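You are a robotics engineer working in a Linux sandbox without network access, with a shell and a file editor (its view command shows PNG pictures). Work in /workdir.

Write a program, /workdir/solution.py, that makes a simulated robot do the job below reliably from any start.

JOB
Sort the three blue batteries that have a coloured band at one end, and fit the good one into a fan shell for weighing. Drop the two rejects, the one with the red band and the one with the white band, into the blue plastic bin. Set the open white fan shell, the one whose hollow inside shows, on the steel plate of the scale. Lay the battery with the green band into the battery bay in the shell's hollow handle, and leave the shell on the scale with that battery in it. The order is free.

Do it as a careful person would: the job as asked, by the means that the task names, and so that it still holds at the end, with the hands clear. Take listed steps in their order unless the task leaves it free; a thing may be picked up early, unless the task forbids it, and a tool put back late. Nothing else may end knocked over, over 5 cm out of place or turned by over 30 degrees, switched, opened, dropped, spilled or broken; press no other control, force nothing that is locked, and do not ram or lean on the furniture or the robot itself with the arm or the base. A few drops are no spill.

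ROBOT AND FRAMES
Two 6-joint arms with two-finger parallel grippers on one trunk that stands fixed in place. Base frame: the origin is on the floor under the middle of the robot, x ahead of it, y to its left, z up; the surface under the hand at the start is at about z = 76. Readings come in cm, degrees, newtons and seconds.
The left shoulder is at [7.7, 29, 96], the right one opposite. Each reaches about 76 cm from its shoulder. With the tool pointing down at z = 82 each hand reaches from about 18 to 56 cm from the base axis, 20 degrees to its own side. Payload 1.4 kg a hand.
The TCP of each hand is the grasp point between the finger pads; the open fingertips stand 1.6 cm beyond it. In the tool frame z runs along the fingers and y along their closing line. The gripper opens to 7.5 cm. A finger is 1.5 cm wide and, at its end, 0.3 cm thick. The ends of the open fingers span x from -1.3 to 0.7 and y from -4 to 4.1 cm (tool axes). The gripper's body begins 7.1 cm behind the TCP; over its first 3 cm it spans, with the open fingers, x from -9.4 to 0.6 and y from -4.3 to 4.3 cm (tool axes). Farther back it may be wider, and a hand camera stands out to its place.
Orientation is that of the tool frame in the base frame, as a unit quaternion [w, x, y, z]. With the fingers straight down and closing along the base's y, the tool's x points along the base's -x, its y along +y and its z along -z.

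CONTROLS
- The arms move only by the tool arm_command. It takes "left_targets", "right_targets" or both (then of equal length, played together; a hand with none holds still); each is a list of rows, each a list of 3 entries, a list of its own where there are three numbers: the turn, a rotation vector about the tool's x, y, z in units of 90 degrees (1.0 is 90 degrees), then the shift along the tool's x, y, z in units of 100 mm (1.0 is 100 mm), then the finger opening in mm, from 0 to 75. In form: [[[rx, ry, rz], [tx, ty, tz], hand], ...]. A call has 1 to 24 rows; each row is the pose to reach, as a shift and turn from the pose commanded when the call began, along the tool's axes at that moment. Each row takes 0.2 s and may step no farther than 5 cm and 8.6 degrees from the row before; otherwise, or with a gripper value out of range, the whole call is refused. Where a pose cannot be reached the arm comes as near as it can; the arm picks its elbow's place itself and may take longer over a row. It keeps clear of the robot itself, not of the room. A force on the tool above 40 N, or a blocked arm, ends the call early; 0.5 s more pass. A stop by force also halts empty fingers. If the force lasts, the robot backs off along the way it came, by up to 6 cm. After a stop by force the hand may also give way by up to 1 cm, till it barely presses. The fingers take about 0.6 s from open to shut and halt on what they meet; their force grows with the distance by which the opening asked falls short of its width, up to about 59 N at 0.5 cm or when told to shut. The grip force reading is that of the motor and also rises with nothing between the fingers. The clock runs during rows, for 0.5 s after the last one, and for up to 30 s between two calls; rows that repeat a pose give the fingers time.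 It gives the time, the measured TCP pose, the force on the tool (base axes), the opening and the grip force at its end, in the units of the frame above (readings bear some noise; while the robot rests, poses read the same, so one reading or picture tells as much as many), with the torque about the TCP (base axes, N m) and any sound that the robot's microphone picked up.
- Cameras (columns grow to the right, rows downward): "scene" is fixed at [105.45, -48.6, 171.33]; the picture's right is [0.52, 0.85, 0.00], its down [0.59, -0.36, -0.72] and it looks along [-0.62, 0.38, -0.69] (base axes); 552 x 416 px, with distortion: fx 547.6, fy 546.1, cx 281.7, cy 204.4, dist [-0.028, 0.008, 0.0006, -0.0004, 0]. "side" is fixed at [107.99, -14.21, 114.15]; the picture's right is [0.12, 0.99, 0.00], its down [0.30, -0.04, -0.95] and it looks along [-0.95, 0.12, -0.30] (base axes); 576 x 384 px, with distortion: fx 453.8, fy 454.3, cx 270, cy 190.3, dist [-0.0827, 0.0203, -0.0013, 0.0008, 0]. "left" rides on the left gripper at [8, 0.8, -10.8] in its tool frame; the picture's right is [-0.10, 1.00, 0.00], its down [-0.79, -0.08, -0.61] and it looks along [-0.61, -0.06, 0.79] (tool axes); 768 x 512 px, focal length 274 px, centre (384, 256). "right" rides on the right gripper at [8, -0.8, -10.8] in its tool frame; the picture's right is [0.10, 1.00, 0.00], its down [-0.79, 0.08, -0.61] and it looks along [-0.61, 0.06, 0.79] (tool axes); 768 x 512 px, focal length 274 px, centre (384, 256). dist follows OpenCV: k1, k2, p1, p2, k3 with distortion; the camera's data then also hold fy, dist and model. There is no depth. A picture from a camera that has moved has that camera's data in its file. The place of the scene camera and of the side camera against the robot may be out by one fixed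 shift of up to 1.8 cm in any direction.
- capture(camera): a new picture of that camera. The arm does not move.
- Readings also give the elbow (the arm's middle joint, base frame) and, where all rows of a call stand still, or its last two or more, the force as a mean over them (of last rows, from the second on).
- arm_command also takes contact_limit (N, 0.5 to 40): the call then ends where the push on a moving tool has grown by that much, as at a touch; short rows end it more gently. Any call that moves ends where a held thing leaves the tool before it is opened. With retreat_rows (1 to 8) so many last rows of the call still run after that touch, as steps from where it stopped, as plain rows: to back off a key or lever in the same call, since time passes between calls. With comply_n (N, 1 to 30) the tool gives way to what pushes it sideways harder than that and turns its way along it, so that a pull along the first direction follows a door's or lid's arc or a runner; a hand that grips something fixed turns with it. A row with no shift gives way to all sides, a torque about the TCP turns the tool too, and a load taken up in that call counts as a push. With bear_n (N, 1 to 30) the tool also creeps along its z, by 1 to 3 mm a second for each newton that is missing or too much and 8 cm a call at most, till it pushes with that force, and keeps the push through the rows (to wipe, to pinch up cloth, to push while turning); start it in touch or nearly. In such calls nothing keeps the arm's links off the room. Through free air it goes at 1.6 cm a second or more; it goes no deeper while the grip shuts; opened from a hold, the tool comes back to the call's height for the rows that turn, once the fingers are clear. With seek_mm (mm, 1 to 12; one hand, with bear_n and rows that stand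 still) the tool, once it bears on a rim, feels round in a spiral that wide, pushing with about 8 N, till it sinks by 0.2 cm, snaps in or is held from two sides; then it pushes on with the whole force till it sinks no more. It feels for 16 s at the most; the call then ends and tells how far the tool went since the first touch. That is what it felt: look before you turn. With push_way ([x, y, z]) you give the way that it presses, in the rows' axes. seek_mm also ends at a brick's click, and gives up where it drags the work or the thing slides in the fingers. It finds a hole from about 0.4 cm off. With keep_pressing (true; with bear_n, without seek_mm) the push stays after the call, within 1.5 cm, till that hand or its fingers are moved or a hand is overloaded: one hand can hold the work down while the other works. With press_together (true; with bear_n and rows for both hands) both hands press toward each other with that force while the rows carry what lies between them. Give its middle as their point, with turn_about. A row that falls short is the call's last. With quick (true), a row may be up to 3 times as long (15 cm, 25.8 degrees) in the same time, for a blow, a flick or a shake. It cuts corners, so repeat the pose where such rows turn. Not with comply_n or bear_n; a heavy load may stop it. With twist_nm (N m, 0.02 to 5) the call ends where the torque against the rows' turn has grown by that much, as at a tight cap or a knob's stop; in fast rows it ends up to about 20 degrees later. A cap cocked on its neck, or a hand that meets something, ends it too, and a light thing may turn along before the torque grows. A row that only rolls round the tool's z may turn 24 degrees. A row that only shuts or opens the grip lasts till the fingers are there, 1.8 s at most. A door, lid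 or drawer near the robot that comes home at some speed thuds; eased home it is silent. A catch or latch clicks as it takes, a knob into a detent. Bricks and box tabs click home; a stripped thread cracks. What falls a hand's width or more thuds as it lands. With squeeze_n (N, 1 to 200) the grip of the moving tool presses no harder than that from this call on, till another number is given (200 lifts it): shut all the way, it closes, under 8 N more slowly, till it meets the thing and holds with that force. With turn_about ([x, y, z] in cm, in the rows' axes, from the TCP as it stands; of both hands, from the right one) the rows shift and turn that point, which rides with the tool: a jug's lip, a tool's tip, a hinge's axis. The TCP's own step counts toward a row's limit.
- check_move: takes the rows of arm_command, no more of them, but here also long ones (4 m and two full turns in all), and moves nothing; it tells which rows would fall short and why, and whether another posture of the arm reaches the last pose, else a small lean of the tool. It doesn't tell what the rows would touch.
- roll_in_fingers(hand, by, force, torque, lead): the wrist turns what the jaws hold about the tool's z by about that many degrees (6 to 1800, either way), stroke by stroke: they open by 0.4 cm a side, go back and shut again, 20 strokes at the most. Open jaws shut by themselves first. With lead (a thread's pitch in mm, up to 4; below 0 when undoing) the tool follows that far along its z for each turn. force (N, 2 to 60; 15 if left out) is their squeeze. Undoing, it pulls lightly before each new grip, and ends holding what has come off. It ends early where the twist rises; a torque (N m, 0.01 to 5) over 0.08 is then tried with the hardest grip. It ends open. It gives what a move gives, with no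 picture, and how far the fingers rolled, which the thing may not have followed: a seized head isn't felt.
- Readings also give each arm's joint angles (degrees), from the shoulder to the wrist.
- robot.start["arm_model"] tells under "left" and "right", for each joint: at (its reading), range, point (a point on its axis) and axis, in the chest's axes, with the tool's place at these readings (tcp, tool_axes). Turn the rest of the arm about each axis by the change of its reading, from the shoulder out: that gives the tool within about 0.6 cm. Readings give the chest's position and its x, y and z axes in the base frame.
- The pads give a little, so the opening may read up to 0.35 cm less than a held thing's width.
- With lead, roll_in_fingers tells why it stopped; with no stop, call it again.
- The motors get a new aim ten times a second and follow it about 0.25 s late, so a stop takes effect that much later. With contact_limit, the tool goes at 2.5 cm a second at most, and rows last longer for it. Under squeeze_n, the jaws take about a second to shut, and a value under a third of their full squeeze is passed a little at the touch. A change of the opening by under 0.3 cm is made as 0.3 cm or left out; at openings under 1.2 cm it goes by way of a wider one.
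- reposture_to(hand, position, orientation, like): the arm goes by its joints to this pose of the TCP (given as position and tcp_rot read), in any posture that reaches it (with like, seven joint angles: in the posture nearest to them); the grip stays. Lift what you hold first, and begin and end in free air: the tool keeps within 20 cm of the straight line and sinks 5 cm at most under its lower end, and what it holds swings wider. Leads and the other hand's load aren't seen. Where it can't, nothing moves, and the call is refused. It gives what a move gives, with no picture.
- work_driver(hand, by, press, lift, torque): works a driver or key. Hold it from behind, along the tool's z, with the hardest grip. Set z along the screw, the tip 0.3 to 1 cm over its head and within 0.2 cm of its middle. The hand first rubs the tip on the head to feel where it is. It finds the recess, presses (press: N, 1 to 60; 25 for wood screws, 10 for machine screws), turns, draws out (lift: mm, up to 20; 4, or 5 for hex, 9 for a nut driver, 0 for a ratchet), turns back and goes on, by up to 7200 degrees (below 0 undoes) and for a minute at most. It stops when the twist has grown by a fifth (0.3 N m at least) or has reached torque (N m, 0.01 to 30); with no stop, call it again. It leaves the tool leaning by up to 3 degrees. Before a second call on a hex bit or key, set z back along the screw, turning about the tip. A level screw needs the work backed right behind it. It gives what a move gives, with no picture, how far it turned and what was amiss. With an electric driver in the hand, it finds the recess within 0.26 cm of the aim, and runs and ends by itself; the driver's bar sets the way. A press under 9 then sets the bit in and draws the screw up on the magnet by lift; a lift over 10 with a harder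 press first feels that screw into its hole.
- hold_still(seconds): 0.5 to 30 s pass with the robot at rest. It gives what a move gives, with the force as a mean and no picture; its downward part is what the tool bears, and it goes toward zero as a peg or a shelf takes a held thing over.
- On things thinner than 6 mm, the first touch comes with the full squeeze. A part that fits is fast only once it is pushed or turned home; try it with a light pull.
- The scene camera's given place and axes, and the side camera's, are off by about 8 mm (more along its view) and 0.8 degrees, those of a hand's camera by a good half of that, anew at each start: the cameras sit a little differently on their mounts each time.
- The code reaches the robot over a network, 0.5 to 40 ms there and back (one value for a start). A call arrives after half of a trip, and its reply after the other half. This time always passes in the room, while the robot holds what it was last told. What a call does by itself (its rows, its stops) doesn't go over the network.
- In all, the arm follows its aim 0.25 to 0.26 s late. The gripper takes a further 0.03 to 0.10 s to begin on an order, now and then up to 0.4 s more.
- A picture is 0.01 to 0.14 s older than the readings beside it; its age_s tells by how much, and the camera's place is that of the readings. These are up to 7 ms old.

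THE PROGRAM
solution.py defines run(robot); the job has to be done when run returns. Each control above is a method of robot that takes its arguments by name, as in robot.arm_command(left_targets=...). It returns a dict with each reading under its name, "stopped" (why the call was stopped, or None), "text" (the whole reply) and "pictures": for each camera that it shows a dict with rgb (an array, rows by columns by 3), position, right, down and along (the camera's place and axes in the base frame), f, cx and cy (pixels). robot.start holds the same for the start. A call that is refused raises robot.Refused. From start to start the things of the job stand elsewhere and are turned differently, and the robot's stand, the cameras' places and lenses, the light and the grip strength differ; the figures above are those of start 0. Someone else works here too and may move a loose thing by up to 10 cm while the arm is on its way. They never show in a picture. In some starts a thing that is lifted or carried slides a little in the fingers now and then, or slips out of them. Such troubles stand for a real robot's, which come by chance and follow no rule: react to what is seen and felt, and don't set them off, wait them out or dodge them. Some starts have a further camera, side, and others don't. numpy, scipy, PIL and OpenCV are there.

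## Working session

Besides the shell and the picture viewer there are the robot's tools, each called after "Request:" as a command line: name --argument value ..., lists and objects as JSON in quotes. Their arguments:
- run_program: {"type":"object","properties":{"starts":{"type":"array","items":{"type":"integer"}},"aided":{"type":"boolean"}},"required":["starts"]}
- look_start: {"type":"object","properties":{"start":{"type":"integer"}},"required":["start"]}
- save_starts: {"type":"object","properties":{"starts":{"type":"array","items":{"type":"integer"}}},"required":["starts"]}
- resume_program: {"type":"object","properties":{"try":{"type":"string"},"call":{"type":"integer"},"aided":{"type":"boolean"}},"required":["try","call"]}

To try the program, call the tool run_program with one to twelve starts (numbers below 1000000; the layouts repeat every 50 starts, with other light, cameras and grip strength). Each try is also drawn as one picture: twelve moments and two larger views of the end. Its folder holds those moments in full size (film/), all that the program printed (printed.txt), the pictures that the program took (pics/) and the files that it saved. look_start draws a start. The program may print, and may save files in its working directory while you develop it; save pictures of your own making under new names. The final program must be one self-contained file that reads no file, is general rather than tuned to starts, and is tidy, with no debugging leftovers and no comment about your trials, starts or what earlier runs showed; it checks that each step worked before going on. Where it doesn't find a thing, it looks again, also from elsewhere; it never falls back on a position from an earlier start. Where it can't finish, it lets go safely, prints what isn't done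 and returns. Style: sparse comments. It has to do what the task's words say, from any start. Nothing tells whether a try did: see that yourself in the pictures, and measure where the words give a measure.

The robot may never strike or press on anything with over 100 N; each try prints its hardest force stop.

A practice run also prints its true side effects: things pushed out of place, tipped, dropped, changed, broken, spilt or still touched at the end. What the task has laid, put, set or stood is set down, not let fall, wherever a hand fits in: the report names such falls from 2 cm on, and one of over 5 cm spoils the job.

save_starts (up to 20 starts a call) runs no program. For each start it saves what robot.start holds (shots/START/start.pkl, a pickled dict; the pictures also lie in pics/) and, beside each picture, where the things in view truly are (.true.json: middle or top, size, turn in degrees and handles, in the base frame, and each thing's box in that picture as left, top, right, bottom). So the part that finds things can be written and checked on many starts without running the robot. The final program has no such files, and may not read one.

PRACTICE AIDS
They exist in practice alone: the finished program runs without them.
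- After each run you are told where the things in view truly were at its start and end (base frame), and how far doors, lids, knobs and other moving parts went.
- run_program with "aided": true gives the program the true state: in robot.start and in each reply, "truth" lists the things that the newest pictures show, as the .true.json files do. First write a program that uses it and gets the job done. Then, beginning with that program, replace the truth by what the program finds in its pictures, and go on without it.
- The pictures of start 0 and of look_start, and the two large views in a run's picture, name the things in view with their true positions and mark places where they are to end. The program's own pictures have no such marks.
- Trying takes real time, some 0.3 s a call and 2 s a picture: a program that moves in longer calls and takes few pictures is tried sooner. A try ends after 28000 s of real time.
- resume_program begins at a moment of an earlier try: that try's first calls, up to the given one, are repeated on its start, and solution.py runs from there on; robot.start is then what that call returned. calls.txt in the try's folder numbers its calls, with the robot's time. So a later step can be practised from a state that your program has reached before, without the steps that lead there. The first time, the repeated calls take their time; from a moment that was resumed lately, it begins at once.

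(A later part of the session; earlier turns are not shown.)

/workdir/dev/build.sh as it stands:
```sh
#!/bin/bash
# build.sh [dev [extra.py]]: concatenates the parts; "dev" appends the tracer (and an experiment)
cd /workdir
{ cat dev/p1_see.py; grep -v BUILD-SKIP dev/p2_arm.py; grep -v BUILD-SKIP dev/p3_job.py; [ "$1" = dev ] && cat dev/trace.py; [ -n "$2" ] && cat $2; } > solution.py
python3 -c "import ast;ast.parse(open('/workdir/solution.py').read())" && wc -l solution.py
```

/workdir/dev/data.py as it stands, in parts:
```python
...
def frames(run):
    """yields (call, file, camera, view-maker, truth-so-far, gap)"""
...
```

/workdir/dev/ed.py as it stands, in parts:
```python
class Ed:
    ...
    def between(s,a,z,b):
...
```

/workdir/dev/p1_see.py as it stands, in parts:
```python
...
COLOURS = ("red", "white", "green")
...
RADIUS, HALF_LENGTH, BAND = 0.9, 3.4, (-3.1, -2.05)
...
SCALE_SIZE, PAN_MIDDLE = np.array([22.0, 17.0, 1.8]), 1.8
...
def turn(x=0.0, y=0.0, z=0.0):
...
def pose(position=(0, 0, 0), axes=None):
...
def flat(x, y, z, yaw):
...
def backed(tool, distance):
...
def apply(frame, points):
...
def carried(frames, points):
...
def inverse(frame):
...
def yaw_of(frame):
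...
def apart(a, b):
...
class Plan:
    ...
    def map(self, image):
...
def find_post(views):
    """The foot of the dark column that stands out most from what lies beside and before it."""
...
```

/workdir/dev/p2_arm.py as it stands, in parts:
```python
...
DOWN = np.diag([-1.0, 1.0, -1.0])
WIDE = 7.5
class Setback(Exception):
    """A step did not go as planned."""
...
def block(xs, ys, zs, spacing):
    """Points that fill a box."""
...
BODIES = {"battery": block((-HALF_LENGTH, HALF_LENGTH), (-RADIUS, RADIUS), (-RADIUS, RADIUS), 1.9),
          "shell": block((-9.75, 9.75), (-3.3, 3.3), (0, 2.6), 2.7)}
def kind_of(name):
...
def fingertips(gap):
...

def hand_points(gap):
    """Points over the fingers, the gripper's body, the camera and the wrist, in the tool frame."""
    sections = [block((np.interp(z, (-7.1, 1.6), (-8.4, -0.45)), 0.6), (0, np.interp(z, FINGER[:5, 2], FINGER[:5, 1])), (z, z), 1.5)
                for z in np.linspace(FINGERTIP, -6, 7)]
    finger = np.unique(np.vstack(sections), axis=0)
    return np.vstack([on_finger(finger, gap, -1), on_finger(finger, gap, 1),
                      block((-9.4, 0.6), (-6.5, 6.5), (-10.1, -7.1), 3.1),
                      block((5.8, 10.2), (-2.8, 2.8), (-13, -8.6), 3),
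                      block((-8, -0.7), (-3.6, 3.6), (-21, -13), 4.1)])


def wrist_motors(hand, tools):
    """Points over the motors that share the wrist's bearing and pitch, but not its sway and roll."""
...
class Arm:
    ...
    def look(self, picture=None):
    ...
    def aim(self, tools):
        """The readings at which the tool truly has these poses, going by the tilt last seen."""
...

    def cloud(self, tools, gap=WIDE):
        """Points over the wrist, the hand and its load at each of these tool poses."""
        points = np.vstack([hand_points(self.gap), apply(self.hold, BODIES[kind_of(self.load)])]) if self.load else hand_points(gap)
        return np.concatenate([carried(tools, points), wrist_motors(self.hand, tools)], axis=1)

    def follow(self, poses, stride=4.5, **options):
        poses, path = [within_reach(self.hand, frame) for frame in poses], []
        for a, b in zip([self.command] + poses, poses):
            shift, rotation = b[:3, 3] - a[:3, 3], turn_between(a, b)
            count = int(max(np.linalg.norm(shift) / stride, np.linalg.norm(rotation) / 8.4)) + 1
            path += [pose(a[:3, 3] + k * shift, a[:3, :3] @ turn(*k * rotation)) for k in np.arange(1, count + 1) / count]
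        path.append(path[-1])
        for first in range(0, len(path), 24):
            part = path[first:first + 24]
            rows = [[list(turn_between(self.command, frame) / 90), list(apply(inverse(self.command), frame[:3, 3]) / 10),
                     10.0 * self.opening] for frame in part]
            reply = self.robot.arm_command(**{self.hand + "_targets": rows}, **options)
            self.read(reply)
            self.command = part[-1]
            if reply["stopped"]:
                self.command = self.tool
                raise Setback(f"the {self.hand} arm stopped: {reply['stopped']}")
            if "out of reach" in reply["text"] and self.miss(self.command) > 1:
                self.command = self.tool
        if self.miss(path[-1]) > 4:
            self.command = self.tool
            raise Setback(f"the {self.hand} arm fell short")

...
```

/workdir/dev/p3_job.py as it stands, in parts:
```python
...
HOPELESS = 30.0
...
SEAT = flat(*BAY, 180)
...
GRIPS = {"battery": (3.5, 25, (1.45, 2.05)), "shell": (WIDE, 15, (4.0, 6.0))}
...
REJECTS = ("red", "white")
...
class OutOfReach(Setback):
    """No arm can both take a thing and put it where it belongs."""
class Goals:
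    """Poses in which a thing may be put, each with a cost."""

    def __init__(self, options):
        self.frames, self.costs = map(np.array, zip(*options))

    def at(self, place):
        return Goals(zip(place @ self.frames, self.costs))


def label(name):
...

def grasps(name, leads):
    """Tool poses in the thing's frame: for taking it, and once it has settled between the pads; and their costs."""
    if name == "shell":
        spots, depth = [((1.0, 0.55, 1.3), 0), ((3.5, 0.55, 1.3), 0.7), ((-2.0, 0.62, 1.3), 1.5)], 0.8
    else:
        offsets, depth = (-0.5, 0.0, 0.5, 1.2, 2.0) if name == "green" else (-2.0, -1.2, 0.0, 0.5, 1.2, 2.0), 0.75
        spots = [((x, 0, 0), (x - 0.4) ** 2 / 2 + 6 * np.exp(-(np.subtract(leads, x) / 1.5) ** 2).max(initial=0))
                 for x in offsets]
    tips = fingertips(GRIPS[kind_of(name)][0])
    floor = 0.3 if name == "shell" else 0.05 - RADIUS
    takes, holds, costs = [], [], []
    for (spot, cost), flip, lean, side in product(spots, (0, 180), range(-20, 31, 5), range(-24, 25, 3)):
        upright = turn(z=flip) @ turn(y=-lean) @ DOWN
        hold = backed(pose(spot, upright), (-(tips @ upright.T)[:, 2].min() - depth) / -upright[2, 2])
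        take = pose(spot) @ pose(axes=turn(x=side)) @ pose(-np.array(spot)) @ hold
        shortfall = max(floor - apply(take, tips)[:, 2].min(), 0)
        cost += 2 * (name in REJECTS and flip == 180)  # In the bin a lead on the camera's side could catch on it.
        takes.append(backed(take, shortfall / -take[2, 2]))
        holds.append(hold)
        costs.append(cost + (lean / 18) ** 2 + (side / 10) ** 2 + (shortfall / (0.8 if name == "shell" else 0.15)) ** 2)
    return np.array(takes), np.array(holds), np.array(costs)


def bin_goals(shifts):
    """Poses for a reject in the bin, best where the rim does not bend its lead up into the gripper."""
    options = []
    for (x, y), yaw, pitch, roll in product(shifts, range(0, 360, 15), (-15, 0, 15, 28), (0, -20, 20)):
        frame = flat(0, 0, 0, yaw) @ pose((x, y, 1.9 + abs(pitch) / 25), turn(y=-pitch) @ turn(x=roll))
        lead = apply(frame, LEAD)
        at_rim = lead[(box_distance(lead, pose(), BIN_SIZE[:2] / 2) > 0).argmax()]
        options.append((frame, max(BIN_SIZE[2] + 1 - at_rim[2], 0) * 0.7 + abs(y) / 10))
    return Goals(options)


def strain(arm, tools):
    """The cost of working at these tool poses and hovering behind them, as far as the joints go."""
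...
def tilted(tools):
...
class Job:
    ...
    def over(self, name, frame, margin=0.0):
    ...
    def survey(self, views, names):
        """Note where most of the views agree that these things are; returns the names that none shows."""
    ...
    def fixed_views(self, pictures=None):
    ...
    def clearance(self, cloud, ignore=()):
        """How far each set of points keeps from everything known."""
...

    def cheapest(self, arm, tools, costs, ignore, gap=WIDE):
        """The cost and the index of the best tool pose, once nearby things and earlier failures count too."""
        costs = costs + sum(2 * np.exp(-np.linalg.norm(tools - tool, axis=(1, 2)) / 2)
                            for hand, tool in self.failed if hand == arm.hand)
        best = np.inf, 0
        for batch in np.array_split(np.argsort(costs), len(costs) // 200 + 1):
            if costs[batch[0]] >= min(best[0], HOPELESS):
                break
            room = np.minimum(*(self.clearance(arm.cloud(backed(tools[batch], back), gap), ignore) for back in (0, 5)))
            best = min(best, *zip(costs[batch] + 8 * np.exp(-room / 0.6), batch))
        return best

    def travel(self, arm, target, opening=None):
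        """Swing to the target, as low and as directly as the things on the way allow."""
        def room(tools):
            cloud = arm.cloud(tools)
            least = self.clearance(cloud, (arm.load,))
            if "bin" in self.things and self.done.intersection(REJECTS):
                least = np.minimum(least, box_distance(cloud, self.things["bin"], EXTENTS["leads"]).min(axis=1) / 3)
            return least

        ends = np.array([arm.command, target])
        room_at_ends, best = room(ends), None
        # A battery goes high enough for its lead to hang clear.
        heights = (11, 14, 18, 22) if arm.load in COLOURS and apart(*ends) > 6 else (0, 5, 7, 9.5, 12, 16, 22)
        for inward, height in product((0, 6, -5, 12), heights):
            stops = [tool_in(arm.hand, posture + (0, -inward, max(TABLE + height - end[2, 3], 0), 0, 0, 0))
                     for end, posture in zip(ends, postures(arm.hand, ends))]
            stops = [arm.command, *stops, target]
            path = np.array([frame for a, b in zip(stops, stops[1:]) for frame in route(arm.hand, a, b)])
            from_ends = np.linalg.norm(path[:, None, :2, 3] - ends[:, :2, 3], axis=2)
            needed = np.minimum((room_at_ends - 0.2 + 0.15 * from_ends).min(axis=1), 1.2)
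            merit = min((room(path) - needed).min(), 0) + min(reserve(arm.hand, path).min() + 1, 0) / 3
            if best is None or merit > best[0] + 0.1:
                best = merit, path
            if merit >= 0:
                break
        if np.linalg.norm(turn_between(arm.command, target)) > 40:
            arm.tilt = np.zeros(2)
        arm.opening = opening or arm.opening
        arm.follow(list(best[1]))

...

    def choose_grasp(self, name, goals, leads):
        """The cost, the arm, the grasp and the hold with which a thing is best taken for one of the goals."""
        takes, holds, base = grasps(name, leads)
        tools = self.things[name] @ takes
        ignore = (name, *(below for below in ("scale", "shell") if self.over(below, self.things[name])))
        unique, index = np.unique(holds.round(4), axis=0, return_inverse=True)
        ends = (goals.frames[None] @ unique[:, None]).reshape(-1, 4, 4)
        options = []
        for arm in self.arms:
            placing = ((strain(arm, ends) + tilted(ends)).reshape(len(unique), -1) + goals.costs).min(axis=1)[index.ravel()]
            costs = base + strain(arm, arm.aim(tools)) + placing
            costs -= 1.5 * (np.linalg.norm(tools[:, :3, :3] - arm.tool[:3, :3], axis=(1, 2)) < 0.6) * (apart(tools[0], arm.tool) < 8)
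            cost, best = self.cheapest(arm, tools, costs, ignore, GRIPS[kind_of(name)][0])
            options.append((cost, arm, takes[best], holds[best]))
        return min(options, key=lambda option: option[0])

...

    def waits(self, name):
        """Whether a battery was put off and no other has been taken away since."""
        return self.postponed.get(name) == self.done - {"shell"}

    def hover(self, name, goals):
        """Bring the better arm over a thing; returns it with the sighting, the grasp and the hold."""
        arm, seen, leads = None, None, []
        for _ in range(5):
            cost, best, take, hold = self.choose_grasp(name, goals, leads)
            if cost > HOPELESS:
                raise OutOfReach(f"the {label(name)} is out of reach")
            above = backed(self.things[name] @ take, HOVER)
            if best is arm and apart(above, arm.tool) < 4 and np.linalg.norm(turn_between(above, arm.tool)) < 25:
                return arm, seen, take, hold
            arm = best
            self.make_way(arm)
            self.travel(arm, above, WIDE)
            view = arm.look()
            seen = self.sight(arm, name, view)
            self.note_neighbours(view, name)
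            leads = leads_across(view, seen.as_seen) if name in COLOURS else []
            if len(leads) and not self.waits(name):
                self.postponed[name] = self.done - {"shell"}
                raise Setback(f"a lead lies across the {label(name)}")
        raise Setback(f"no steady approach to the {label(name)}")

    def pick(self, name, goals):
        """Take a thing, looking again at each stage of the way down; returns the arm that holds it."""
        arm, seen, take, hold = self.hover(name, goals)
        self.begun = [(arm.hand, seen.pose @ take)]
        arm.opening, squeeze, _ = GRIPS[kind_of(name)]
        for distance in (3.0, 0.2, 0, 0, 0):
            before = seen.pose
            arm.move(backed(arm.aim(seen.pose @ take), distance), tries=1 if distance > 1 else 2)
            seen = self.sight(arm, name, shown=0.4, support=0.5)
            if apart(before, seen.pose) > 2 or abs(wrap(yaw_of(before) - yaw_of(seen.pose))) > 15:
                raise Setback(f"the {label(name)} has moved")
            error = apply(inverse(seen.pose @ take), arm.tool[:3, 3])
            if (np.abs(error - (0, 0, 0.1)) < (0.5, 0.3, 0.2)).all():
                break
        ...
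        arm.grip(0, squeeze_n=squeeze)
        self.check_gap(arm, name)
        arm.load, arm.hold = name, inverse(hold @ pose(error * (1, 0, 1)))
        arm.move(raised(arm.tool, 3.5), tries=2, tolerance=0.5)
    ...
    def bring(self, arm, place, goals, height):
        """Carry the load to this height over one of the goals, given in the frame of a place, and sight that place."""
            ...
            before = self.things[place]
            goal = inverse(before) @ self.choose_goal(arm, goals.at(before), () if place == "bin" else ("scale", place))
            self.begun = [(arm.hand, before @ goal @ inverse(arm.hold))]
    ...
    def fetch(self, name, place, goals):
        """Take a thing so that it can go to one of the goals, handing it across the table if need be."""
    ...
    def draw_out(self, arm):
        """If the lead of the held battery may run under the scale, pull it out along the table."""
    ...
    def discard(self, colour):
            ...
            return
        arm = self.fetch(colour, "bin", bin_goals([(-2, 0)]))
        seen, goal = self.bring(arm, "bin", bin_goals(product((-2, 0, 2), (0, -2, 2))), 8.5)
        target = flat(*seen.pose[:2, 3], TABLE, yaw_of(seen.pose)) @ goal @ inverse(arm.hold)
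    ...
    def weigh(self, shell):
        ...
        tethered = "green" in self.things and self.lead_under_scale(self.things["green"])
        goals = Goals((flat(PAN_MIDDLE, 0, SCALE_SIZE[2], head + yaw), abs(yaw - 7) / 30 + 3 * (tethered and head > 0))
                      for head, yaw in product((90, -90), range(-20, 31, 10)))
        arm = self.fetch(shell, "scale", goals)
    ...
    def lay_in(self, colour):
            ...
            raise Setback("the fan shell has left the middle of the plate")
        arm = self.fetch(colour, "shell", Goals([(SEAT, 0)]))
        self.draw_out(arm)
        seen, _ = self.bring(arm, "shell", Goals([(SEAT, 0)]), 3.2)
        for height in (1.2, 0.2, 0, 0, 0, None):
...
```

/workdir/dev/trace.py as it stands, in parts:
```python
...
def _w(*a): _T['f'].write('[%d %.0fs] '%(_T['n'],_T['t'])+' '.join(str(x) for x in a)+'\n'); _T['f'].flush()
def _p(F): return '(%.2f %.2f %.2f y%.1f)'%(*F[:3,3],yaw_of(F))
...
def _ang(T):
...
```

```bash
cd /workdir/dev; cp p3_job.py p3_job_v2.bak; cp p2_arm.py p2_arm_v2.bak; cat ed.py; cat > /tmp/e1.py <<'E'
from ed import Ed
e=Ed('p2_arm.py')
e('''def hand_points(gap):
    """Points over the fingers, the gripper's body, the camera and the wrist, in the tool frame."""''','''def hand_points(gap, load=None, hold=None):
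    """Points over the fingers, the gripper's body, the camera, the wrist and any load, in the tool frame."""''')
e('''                      block((-8, -0.7), (-3.6, 3.6), (-21, -13), 4.1)])
''','''                      block((-8, -0.7), (-3.6, 3.6), (-21, -13), 4.1),
                      apply(hold, BODIES[kind_of(load)]) if load else np.empty((0, 3))])
''')
e.between('    def cloud(self','    def follow(self','''    def cloud(self, tools, points):
        """These points of the hand, and those of the wrist's motors, at each of the tool poses."""
        return np.concatenate([carried(tools, points), wrist_motors(self.hand, tools)], axis=1)

''')
e=Ed('p3_job.py')
e('''    """Poses in which a thing may be put, each with a cost."""

    def __init__(self, options):
        self.frames, self.costs = map(np.array, zip(*options))

    def at(self, place):
        return Goals(zip(place @ self.frames, self.costs))
''','''    """Poses in which a thing may be put, each with a cost, and the things on which it then rests."""

    def __init__(self, options, on=()):
        self.frames, self.costs = map(np.array, zip(*options))
        self.on = on

    def at(self, place):
        return Goals(zip(place @ self.frames, self.costs), self.on)
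''')
e.between('def grasps(name','def bin_goals','''def grasps(name, leads):
    """Each way to hold a thing: its pose in the tool frame, the tool poses that lead to that hold, and their costs."""
    if name == "shell":
        spots, depth = [((1.0, 0.55, 1.3), 0), ((3.5, 0.55, 1.3), 0.7), ((-2.0, 0.62, 1.3), 1.5)], 0.8
    else:
        offsets, depth = (-0.5, 0.0, 0.5, 1.2, 2.0) if name == "green" else (-2.0, -1.2, 0.0, 0.5, 1.2, 2.0), 0.75
        spots = [((x, 0, 0), (x - 0.4) ** 2 / 2 + 6 * np.exp(-(np.subtract(leads, x) / 1.5) ** 2).max(initial=0))
                 for x in offsets]
    tips = fingertips(GRIPS[kind_of(name)][0])
    floor, leeway = (0.3, 0.8) if name == "shell" else (0.05 - RADIUS, 0.15)
    sides = np.arange(-24, 25, 3)
    for (spot, cost), flip, lean in product(spots, (0, 180), range(-20, 31, 5)):
        upright = turn(z=flip) @ turn(y=-lean) @ DOWN
        tool = backed(pose(spot, upright), (-(tips @ upright.T)[:, 2].min() - depth) / -upright[2, 2])
        takes = np.array([pose(spot, turn(x=side)) @ pose(-np.array(spot)) @ tool for side in sides])
        shortfalls = np.maximum(floor - carried(takes, tips)[..., 2].min(axis=1), 0)
        takes = np.array([backed(take, shortfall / -take[2, 2]) for take, shortfall in zip(takes, shortfalls)])
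        cost += 2 * (name in REJECTS and flip == 180)  # In the bin a lead on the camera's side could catch on it.
        yield inverse(tool), takes, cost + (lean / 18) ** 2 + (sides / 10) ** 2 + (shortfalls / leeway) ** 2


''')
e('''def bin_goals(shifts):''','''def bin_goals():''')
e('''    for (x, y), yaw, pitch, roll in product(shifts, range(0, 360, 15), (-15, 0, 15, 28), (0, -20, 20)):''','''    for x, y, yaw, pitch, roll in product((-2, 0, 2), (0, -2, 2), range(0, 360, 15), (-15, 0, 15, 28), (0, -20, 20)):''')
e.between('    def cheapest(self','    def travel(self','''    def cheapest(self, arm, points, tools, costs, ignore, limit=HOPELESS):
        """The cost and the index of the best tool pose, once nearby things and earlier failures count too."""
        costs = costs + sum(2 * np.exp(-np.linalg.norm(tools - tool, axis=(1, 2)) / 2)
                            for hand, tool in self.failed if hand == arm.hand)
        best = np.inf, 0
        for batch in np.array_split(np.argsort(costs), len(costs) // 30 + 1):
            if costs[batch[0]] >= min(best[0], limit):
                break
            room = np.minimum(*(self.clearance(arm.cloud(backed(tools[batch], back), points), ignore) for back in (0, 5)))
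            best = min(best, *zip(costs[batch] + 8 * np.exp(-room / 0.6), batch))
        return best

''')
e('''            cloud = arm.cloud(tools)
''','''            cloud = arm.cloud(tools, hand_points(arm.gap if arm.load else WIDE, arm.load, arm.hold))
''')
e.between('    def choose_grasp(self','    def waits(self','''    def best_goal(self, arm, name, hold, goals, limit=HOPELESS):
        tools = goals.frames @ inverse(hold)
        points = hand_points(np.mean(GRIPS[kind_of(name)][2]), name, hold)
        return self.cheapest(arm, points, tools, goals.costs + strain(arm, tools) + tilted(tools), (name, *goals.on), limit)

    def choose_goal(self, arm, goals):
        cost, best = self.best_goal(arm, arm.load, arm.hold, goals)
        if cost > HOPELESS:
            raise Setback(f"the {label(arm.load)} cannot be put there with this grip")
        return goals.frames[best]

    def choose_grasp(self, name, goals, leads):
        """The arm, the grasp and the hold with which a thing is best taken for one of the goals."""
        ignore = (name, *(below for below in ("scale", "shell") if self.over(below, self.things[name])))
        points, options = hand_points(GRIPS[kind_of(name)][0]), []
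        for (hold, takes, costs), arm in product(grasps(name, leads), self.arms):
            tools = self.things[name] @ takes
            at_hand = (np.linalg.norm(tools[:, :3, :3] - arm.tool[:3, :3], axis=(1, 2)) < 0.6) & (apart(tools[0], arm.tool) < 8)
            cost, best = self.cheapest(arm, points, tools, costs + strain(arm, arm.aim(tools)) - 1.5 * at_hand, ignore)
            options.append((cost, arm, takes[best], hold))
        least, choice = HOPELESS, None
        for cost, arm, take, hold in sorted(options, key=lambda option: option[0]):
            cost += self.best_goal(arm, name, hold, goals, least - cost)[0] if cost < least else 0
            if cost < least:
                least, choice = cost, (arm, take, hold)
        if not choice:
            raise OutOfReach(f"the {label(name)} is out of reach")
        return choice

''')
e('''            cost, best, take, hold = self.choose_grasp(name, goals, leads)
            if cost > HOPELESS:
                raise OutOfReach(f"the {label(name)} is out of reach")
''','''            best, take, hold = self.choose_grasp(name, goals, leads)
''')
e('''name, inverse(hold @ pose(error * (1, 0, 1)))''','''name, pose(-error * (1, 0, 1)) @ hold''')
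e('''self.choose_goal(arm, goals.at(before), () if place == "bin" else ("scale", place))''','''self.choose_goal(arm, goals.at(before))''')
e('''        arm = self.fetch(colour, "bin", bin_goals([(-2, 0)]))
        seen, goal = self.bring(arm, "bin", bin_goals(product((-2, 0, 2), (0, -2, 2))), 8.5)''','''        goals = bin_goals()
        arm = self.fetch(colour, "bin", goals)
        seen, goal = self.bring(arm, "bin", goals, 8.5)''')
e('''        goals = Goals((flat(PAN_MIDDLE, 0, SCALE_SIZE[2], head + yaw), abs(yaw - 7) / 30 + 3 * (tethered and head > 0))
                      for head, yaw in product((90, -90), range(-20, 31, 10)))''','''        goals = Goals([(flat(PAN_MIDDLE, 0, SCALE_SIZE[2], head + yaw), abs(yaw - 7) / 30 + 3 * (tethered and head > 0))
                       for head, yaw in product((90, -90), range(-20, 31, 10))], on=("scale",))''')
e('''        arm = self.fetch(colour, "shell", Goals([(SEAT, 0)]))
        self.draw_out(arm)
        seen, _ = self.bring(arm, "shell", Goals([(SEAT, 0)]), 3.2)''','''        goals = Goals([(SEAT, 0)], on=("scale", "shell"))
        arm = self.fetch(colour, "shell", goals)
        self.draw_out(arm)
        seen, _ = self.bring(arm, "shell", goals, 3.2)''')
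E
python3 /tmp/e1.py 2>&1 || (cd /workdir/dev && PYTHONPATH=. python3 /tmp/e1.py)
cd /workdir; cat > dev/plan0.py <<'E'
import sys,time,pickle,json; sys.path.insert(0,'dev')
from p3_job import *
class R: pass
for s in range(int(sys.argv[1]),int(sys.argv[2])):
    r=R(); r.start=pickle.load(open(f'shots/{s}/start.pkl','rb')); j=Job(r); t0=time.time()
    P=r.start['pictures']; views=j.fixed_views(P)+[a.look(P[a.hand]) for a in j.arms]
    j.things['post']=find_post(views); miss=j.survey(views,['scale','bin','shell',*COLOURS]); t1=time.time()
    out=[]
    gb=bin_goals().at(j.things['bin'])
    gs=Goals([(flat(PAN_MIDDLE,0,1.8,h+y),abs(y-7)/30) for y in range(-20,31,10) for h in(90,-90)],on=('scale',))
    for n,g in(('red',gb),('white',gb),('shell',gs.at(j.things['scale'])),('green',Goals([(j.things['scale']@flat(PAN_MIDDLE,0,1.8,100)@SEAT,0)],on=('scale','shell')))):
        try: a,t,h=j.choose_grasp(n,g,[])
        except OutOfReach: out.append('OUT'); continue
        c,b=j.best_goal(a,n,h,g)
        o='%s l%d s%d g%.1f'%(a.hand[0],np.degrees(np.arcsin(-t[2,0])).round(),np.degrees(np.arcsin(t[2,1])).round(),c)
        if n in REJECTS:
            G=inverse(j.things['bin'])@g.frames[b]
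            o+=' %s p%d y%d T%d'%('C' if t[0,0]>0 else '-',np.degrees(np.arcsin(G[2,0])).round(),yaw_of(G).round(),25*np.sqrt(tilted((g.frames[b]@inverse(h))[None]))[0])
        out.append(o)
    print(s,miss,out,'%.1f %.1f'%(t1-t0,time.time()-t1),flush=True)
E
nproc; python3 dev/plan0.py 36 38
```

```text
class Ed:
    def __init__(s,f): s.f='/workdir/dev/'+f; s.s=open(s.f).read()
    def __call__(s,a,b=''):
        assert s.s.count(a)==1,(s.s.count(a),a[:80]); s.s=s.s.replace(a,b); open(s.f,'w').write(s.s)
    def between(s,a,z,b):
        assert s.s.count(a)==1,(s.s.count(a),a[:80]); i=s.s.index(a); j=s.s.index(z,i+len(a)); s.s=s.s[:i]+b+s.s[j:]; open(s.f,'w').write(s.s)
Traceback (most recent call last):
  File "/tmp/e1.py", line 1, in <module>
    from ed import Ed
ModuleNotFoundError: No module named 'ed'
2
36 [] ['l l20 s0 g2.4 C p28 y0 T19', 'l l-10 s-3 g6.4 C p-15 y30 T4', 'r l5 s-3 g0.1', 'r l0 s0 g0.0'] 1.2 9.1
37 [] ['l l20 s0 g1.8 C p28 y-30 T7', 'l l10 s-6 g3.4 C p28 y-30 T17', 'r l-5 s-3 g0.2', 'r l0 s-3 g0.0'] 1.3 16.9
```

```bash
cd /workdir; export OMP_NUM_THREADS=1 OPENBLAS_NUM_THREADS=1; (python3 dev/plan0.py 0 20 > /tmp/pa.txt 2>&1 &) ; python3 dev/plan0.py 20 40 > /tmp/pb.txt 2>&1; sleep 20; cat /tmp/pa.txt /tmp/pb.txt | tr -d "'"
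```

```text
0 [] [l l5 s-6 g3.7 - p15 y-165 T19, l l-5 s0 g1.4 - p28 y-150 T22, r l15 s-3 g0.5, r l0 s0 g0.0] 1.4 8.3
1 [] [l l10 s3 g5.0 - p0 y180 T9, l l20 s0 g0.7 C p28 y0 T7, r l0 s9 g0.1, r l5 s0 g0.1] 1.3 6.8
2 [] [l l15 s0 g5.5 - p0 y165 T15, l l20 s0 g3.3 C p28 y-135 T8, r l25 s-6 g1.2, r l0 s0 g0.0] 1.3 18.7
3 [] [l l10 s6 g3.6 - p15 y30 T25, l l-15 s0 g0.9 - p28 y30 T12, r l-10 s9 g0.3, r l20 s6 g0.8] 1.3 8.8
4 [] [l l15 s3 g2.3 C p28 y30 T12, l l-5 s0 g2.9 - p28 y-15 T22, r l-10 s6 g0.3, r l-10 s3 g0.2] 1.2 15.5
5 [] [l l5 s3 g3.2 - p15 y150 T19, l l25 s0 g1.7 C p28 y-105 T2, r l-5 s3 g0.2, r l0 s0 g0.2] 1.3 12.0
6 [] [l l-5 s0 g4.2 - p28 y-150 T22, l l-5 s-3 g4.2 - p28 y-150 T22, r l0 s12 g0.2, r l0 s0 g0.0] 1.4 19.7
7 [] [l l-10 s3 g0.9 - p28 y-15 T18, l l-20 s6 g5.5 C p-15 y0 T5, r l10 s3 g0.3, r l5 s0 g0.1] 1.4 5.2
8 [] [l l-10 s0 g2.7 - p28 y180 T26, l l-20 s9 g7.9 C p-15 y0 T5, r l20 s-9 g0.8, r l5 s0 g0.1] 1.4 12.3
9 [] [l l5 s0 g2.9 - p15 y150 T19, l l15 s-3 g2.0 C p28 y-150 T12, r l-14 s15 g0.6, r l15 s-3 g0.5] 1.1 7.0
10 [] [l l-5 s0 g1.7 - p28 y0 T22, l l-15 s6 g5.9 C p-15 y90 T0, r l10 s-3 g0.3, r l0 s0 g0.0] 1.5 13.1
11 [] [l l0 s0 g3.0 - p28 y-150 T27, l l-10 s0 g2.1 - p28 y150 T26, r l20 s-9 g0.8, r l5 s0 g0.1] 1.4 9.1
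12 [] [l l-10 s-6 g2.5 - p28 y-150 T26, l l15 s0 g1.6 C p28 y0 T12, r l-5 s-18 g0.2, r l5 s3 g0.1] 1.3 9.6
13 [] [l l-5 s3 g1.1 - p28 y-150 T22, l l-10 s3 g0.8 - p28 y150 T18, r l20 s-6 g0.8, r l0 s-3 g0.0] 1.3 4.6
14 [] [l l0 s-6 g2.7 - p15 y0 T15, l l-10 s-3 g0.8 - p28 y0 T17, r l20 s-9 g1.0, r l0 s0 g0.0] 1.3 7.2
15 [] [l l10 s-3 g4.0 C p28 y165 T17, l l-20 s-6 g9.1 C p-15 y165 T5, r l15 s-9 g0.5, r l5 s3 g0.1] 1.4 33.2
16 [] [l l5 s3 g3.1 - p15 y-30 T19, l l-15 s-6 g5.7 C p-15 y30 T0, r l10 s3 g0.3, r l-10 s-3 g0.2] 1.4 8.8
17 [] [l l0 s-6 g2.5 - p15 y180 T15, l l-10 s0 g0.8 - p28 y180 T17, r l28 s-18 g1.8, r l0 s0 g0.1] 1.2 5.9
18 [] [l l15 s0 g3.8 C p15 y180 T0, l l-10 s0 g1.6 - p28 y15 T18, r l20 s9 g0.8, r l0 s0 g0.0] 1.3 9.9
19 [] [l l-15 s0 g1.6 - p28 y-165 T22, l l-5 s0 g1.3 - p28 y-150 T22, r l20 s-6 g0.8, r l5 s0 g0.1] 1.5 6.3
20 [] [l l-5 s-3 g5.3 - p15 y-150 T22, l l0 s-3 g7.0 - p15 y0 T24, r l24 s12 g1.2, r l10 s3 g0.2] 1.4 41.4
21 [] [l l0 s-3 g3.7 - p15 y30 T15, l l-10 s0 g2.1 - p28 y-30 T26, l l30 s0 g2.4, r l5 s-3 g0.1] 1.4 9.5
22 [] [l l20 s0 g4.4 C p28 y-15 T19, l l-10 s0 g4.4 - p28 y165 T26, r l15 s-6 g0.5, r l0 s0 g0.0] 1.2 18.1
23 [] [l l-15 s0 g1.6 - p28 y-165 T22, l l20 s0 g6.4 - p-15 y165 T5, r l20 s-6 g1.3, r l0 s0 g0.0] 1.4 11.8
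24 [] [l l-5 s6 g2.2 - p28 y-15 T22, l l15 s-3 g3.9 C p15 y30 T0, r l0 s12 g0.8, r l0 s-3 g0.0] 1.4 13.3
25 [] [l l-10 s0 g1.1 - p28 y30 T17, l l-20 s-3 g7.9 C p-15 y150 T5, r l20 s-6 g0.9, r l0 s0 g0.0] 1.4 7.7
26 [] [l l25 s0 g2.4 C p15 y0 T10, l l25 s0 g2.4 C p15 y0 T10, r l-15 s12 g0.5, r l0 s0 g0.0] 1.3 10.9
27 [] [l l-10 s0 g2.1 - p28 y150 T26, l l20 s0 g1.9 C p28 y-45 T7, r l10 s-3 g0.3, r l0 s0 g0.0] 1.4 12.6
28 [] [l l-5 s-3 g4.3 - p28 y-135 T22, l l20 s0 g2.7 C p28 y0 T8, r l-5 s0 g0.3, r l0 s0 g0.0] 1.3 17.0
29 [] [l l-10 s0 g2.2 - p28 y-165 T17, l l-5 s-6 g4.8 C p0 y0 T4, r l5 s3 g0.3, r l0 s0 g0.0] 1.4 13.1
30 [] [l l0 s-3 g2.7 - p15 y0 T15, l l15 s-3 g1.1 C p28 y0 T13, r l15 s3 g2.9, r l0 s0 g0.0] 1.4 7.1
31 [] [l l10 s0 g3.1 C p15 y180 T4, l l25 s0 g0.8 C p28 y165 T2, r l20 s-9 g0.9, r l0 s0 g0.0] 1.3 10.7
32 [] [l l-5 s0 g5.0 - p15 y180 T9, l l0 s0 g7.4 C p15 y-30 T15, r l-5 s-12 g0.4, r l5 s-3 g0.1] 1.3 25.2
33 [] [l l5 s3 g5.0 - p15 y150 T19, l l-10 s0 g7.7 C p-15 y105 T20, r l24 s-12 g1.3, r l0 s0 g0.0] 1.3 29.6
34 [] [l l-10 s0 g2.1 - p28 y150 T26, l l15 s0 g1.6 C p28 y165 T13, r l0 s9 g0.9, r l0 s0 g0.0] 1.3 9.4
35 [] [l l0 s-6 g3.0 - p15 y-15 T15, l l-10 s0 g1.1 - p28 y-15 T17, r l15 s6 g0.5, r l0 s-3 g0.0] 1.2 8.8
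36 [] [l l20 s0 g2.4 C p28 y0 T19, l l-10 s-3 g6.4 C p-15 y30 T4, r l5 s-3 g0.1, r l0 s0 g0.0] 1.2 9.0
37 [] [l l20 s0 g1.8 C p28 y-30 T7, l l10 s-6 g3.4 C p28 y-30 T17, r l-5 s-3 g0.2, r l0 s-3 g0.0] 1.2 17.7
38 [] [l l-5 s0 g3.5 - p28 y-15 T22, l l20 s0 g2.2 C p28 y30 T7, r l10 s-6 g0.3, r l0 s0 g0.0] 1.6 20.4
39 [] [l l-15 s-3 g0.6 - p28 y180 T13, l l-15 s0 g0.6 - p28 y180 T13, OUT, r l5 s0 g0.1] 1.3 7.5
```

```bash
cd /workdir/dev; python3 - <<'E'
from ed import Ed
e=Ed('trace.py')
e("""_w('grasp',name,r[1].hand,'cost %.1f'%r[0],_p(r[2]),_ang(r[2]),'at',_p(s.things[name])))""","""_w('grasp',name,r[0].hand,_p(r[1]),_ang(r[1]),'at',_p(s.things[name])))""")
E
cd ..; dev/build.sh dev; cat dev/sum.py
```

```text
1319 solution.py
import sys,re,pickle,numpy as np
for run in sys.argv[1:]:
    L=open(run+'/trace.txt').read().split('\n'); out=[]
    for l in L:
        b=l[l.find(']')+2:].strip(); n=l[1:l.find(' ')]
        if b.startswith(('== discard','== weigh','== lay_in','== put_aside')): out.append(b[3:].replace('discard ','').replace('weigh ','').replace('lay_in ','').upper()+'@'+n)
        elif b.startswith('SETBACK'): out.append('!'+n+' '+b.split(' : ')[1][:70])
        elif b.startswith('NOTE'): out.append('note@'+n)
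        elif b.startswith('binned') and 'False' in b: out.append('unseen@'+n)
        elif b.startswith('seat'): out.append(b[:b.find(' x ')])
        elif 'Error' in l: out.append(l)
    print(run[5:],' '.join(out))
```

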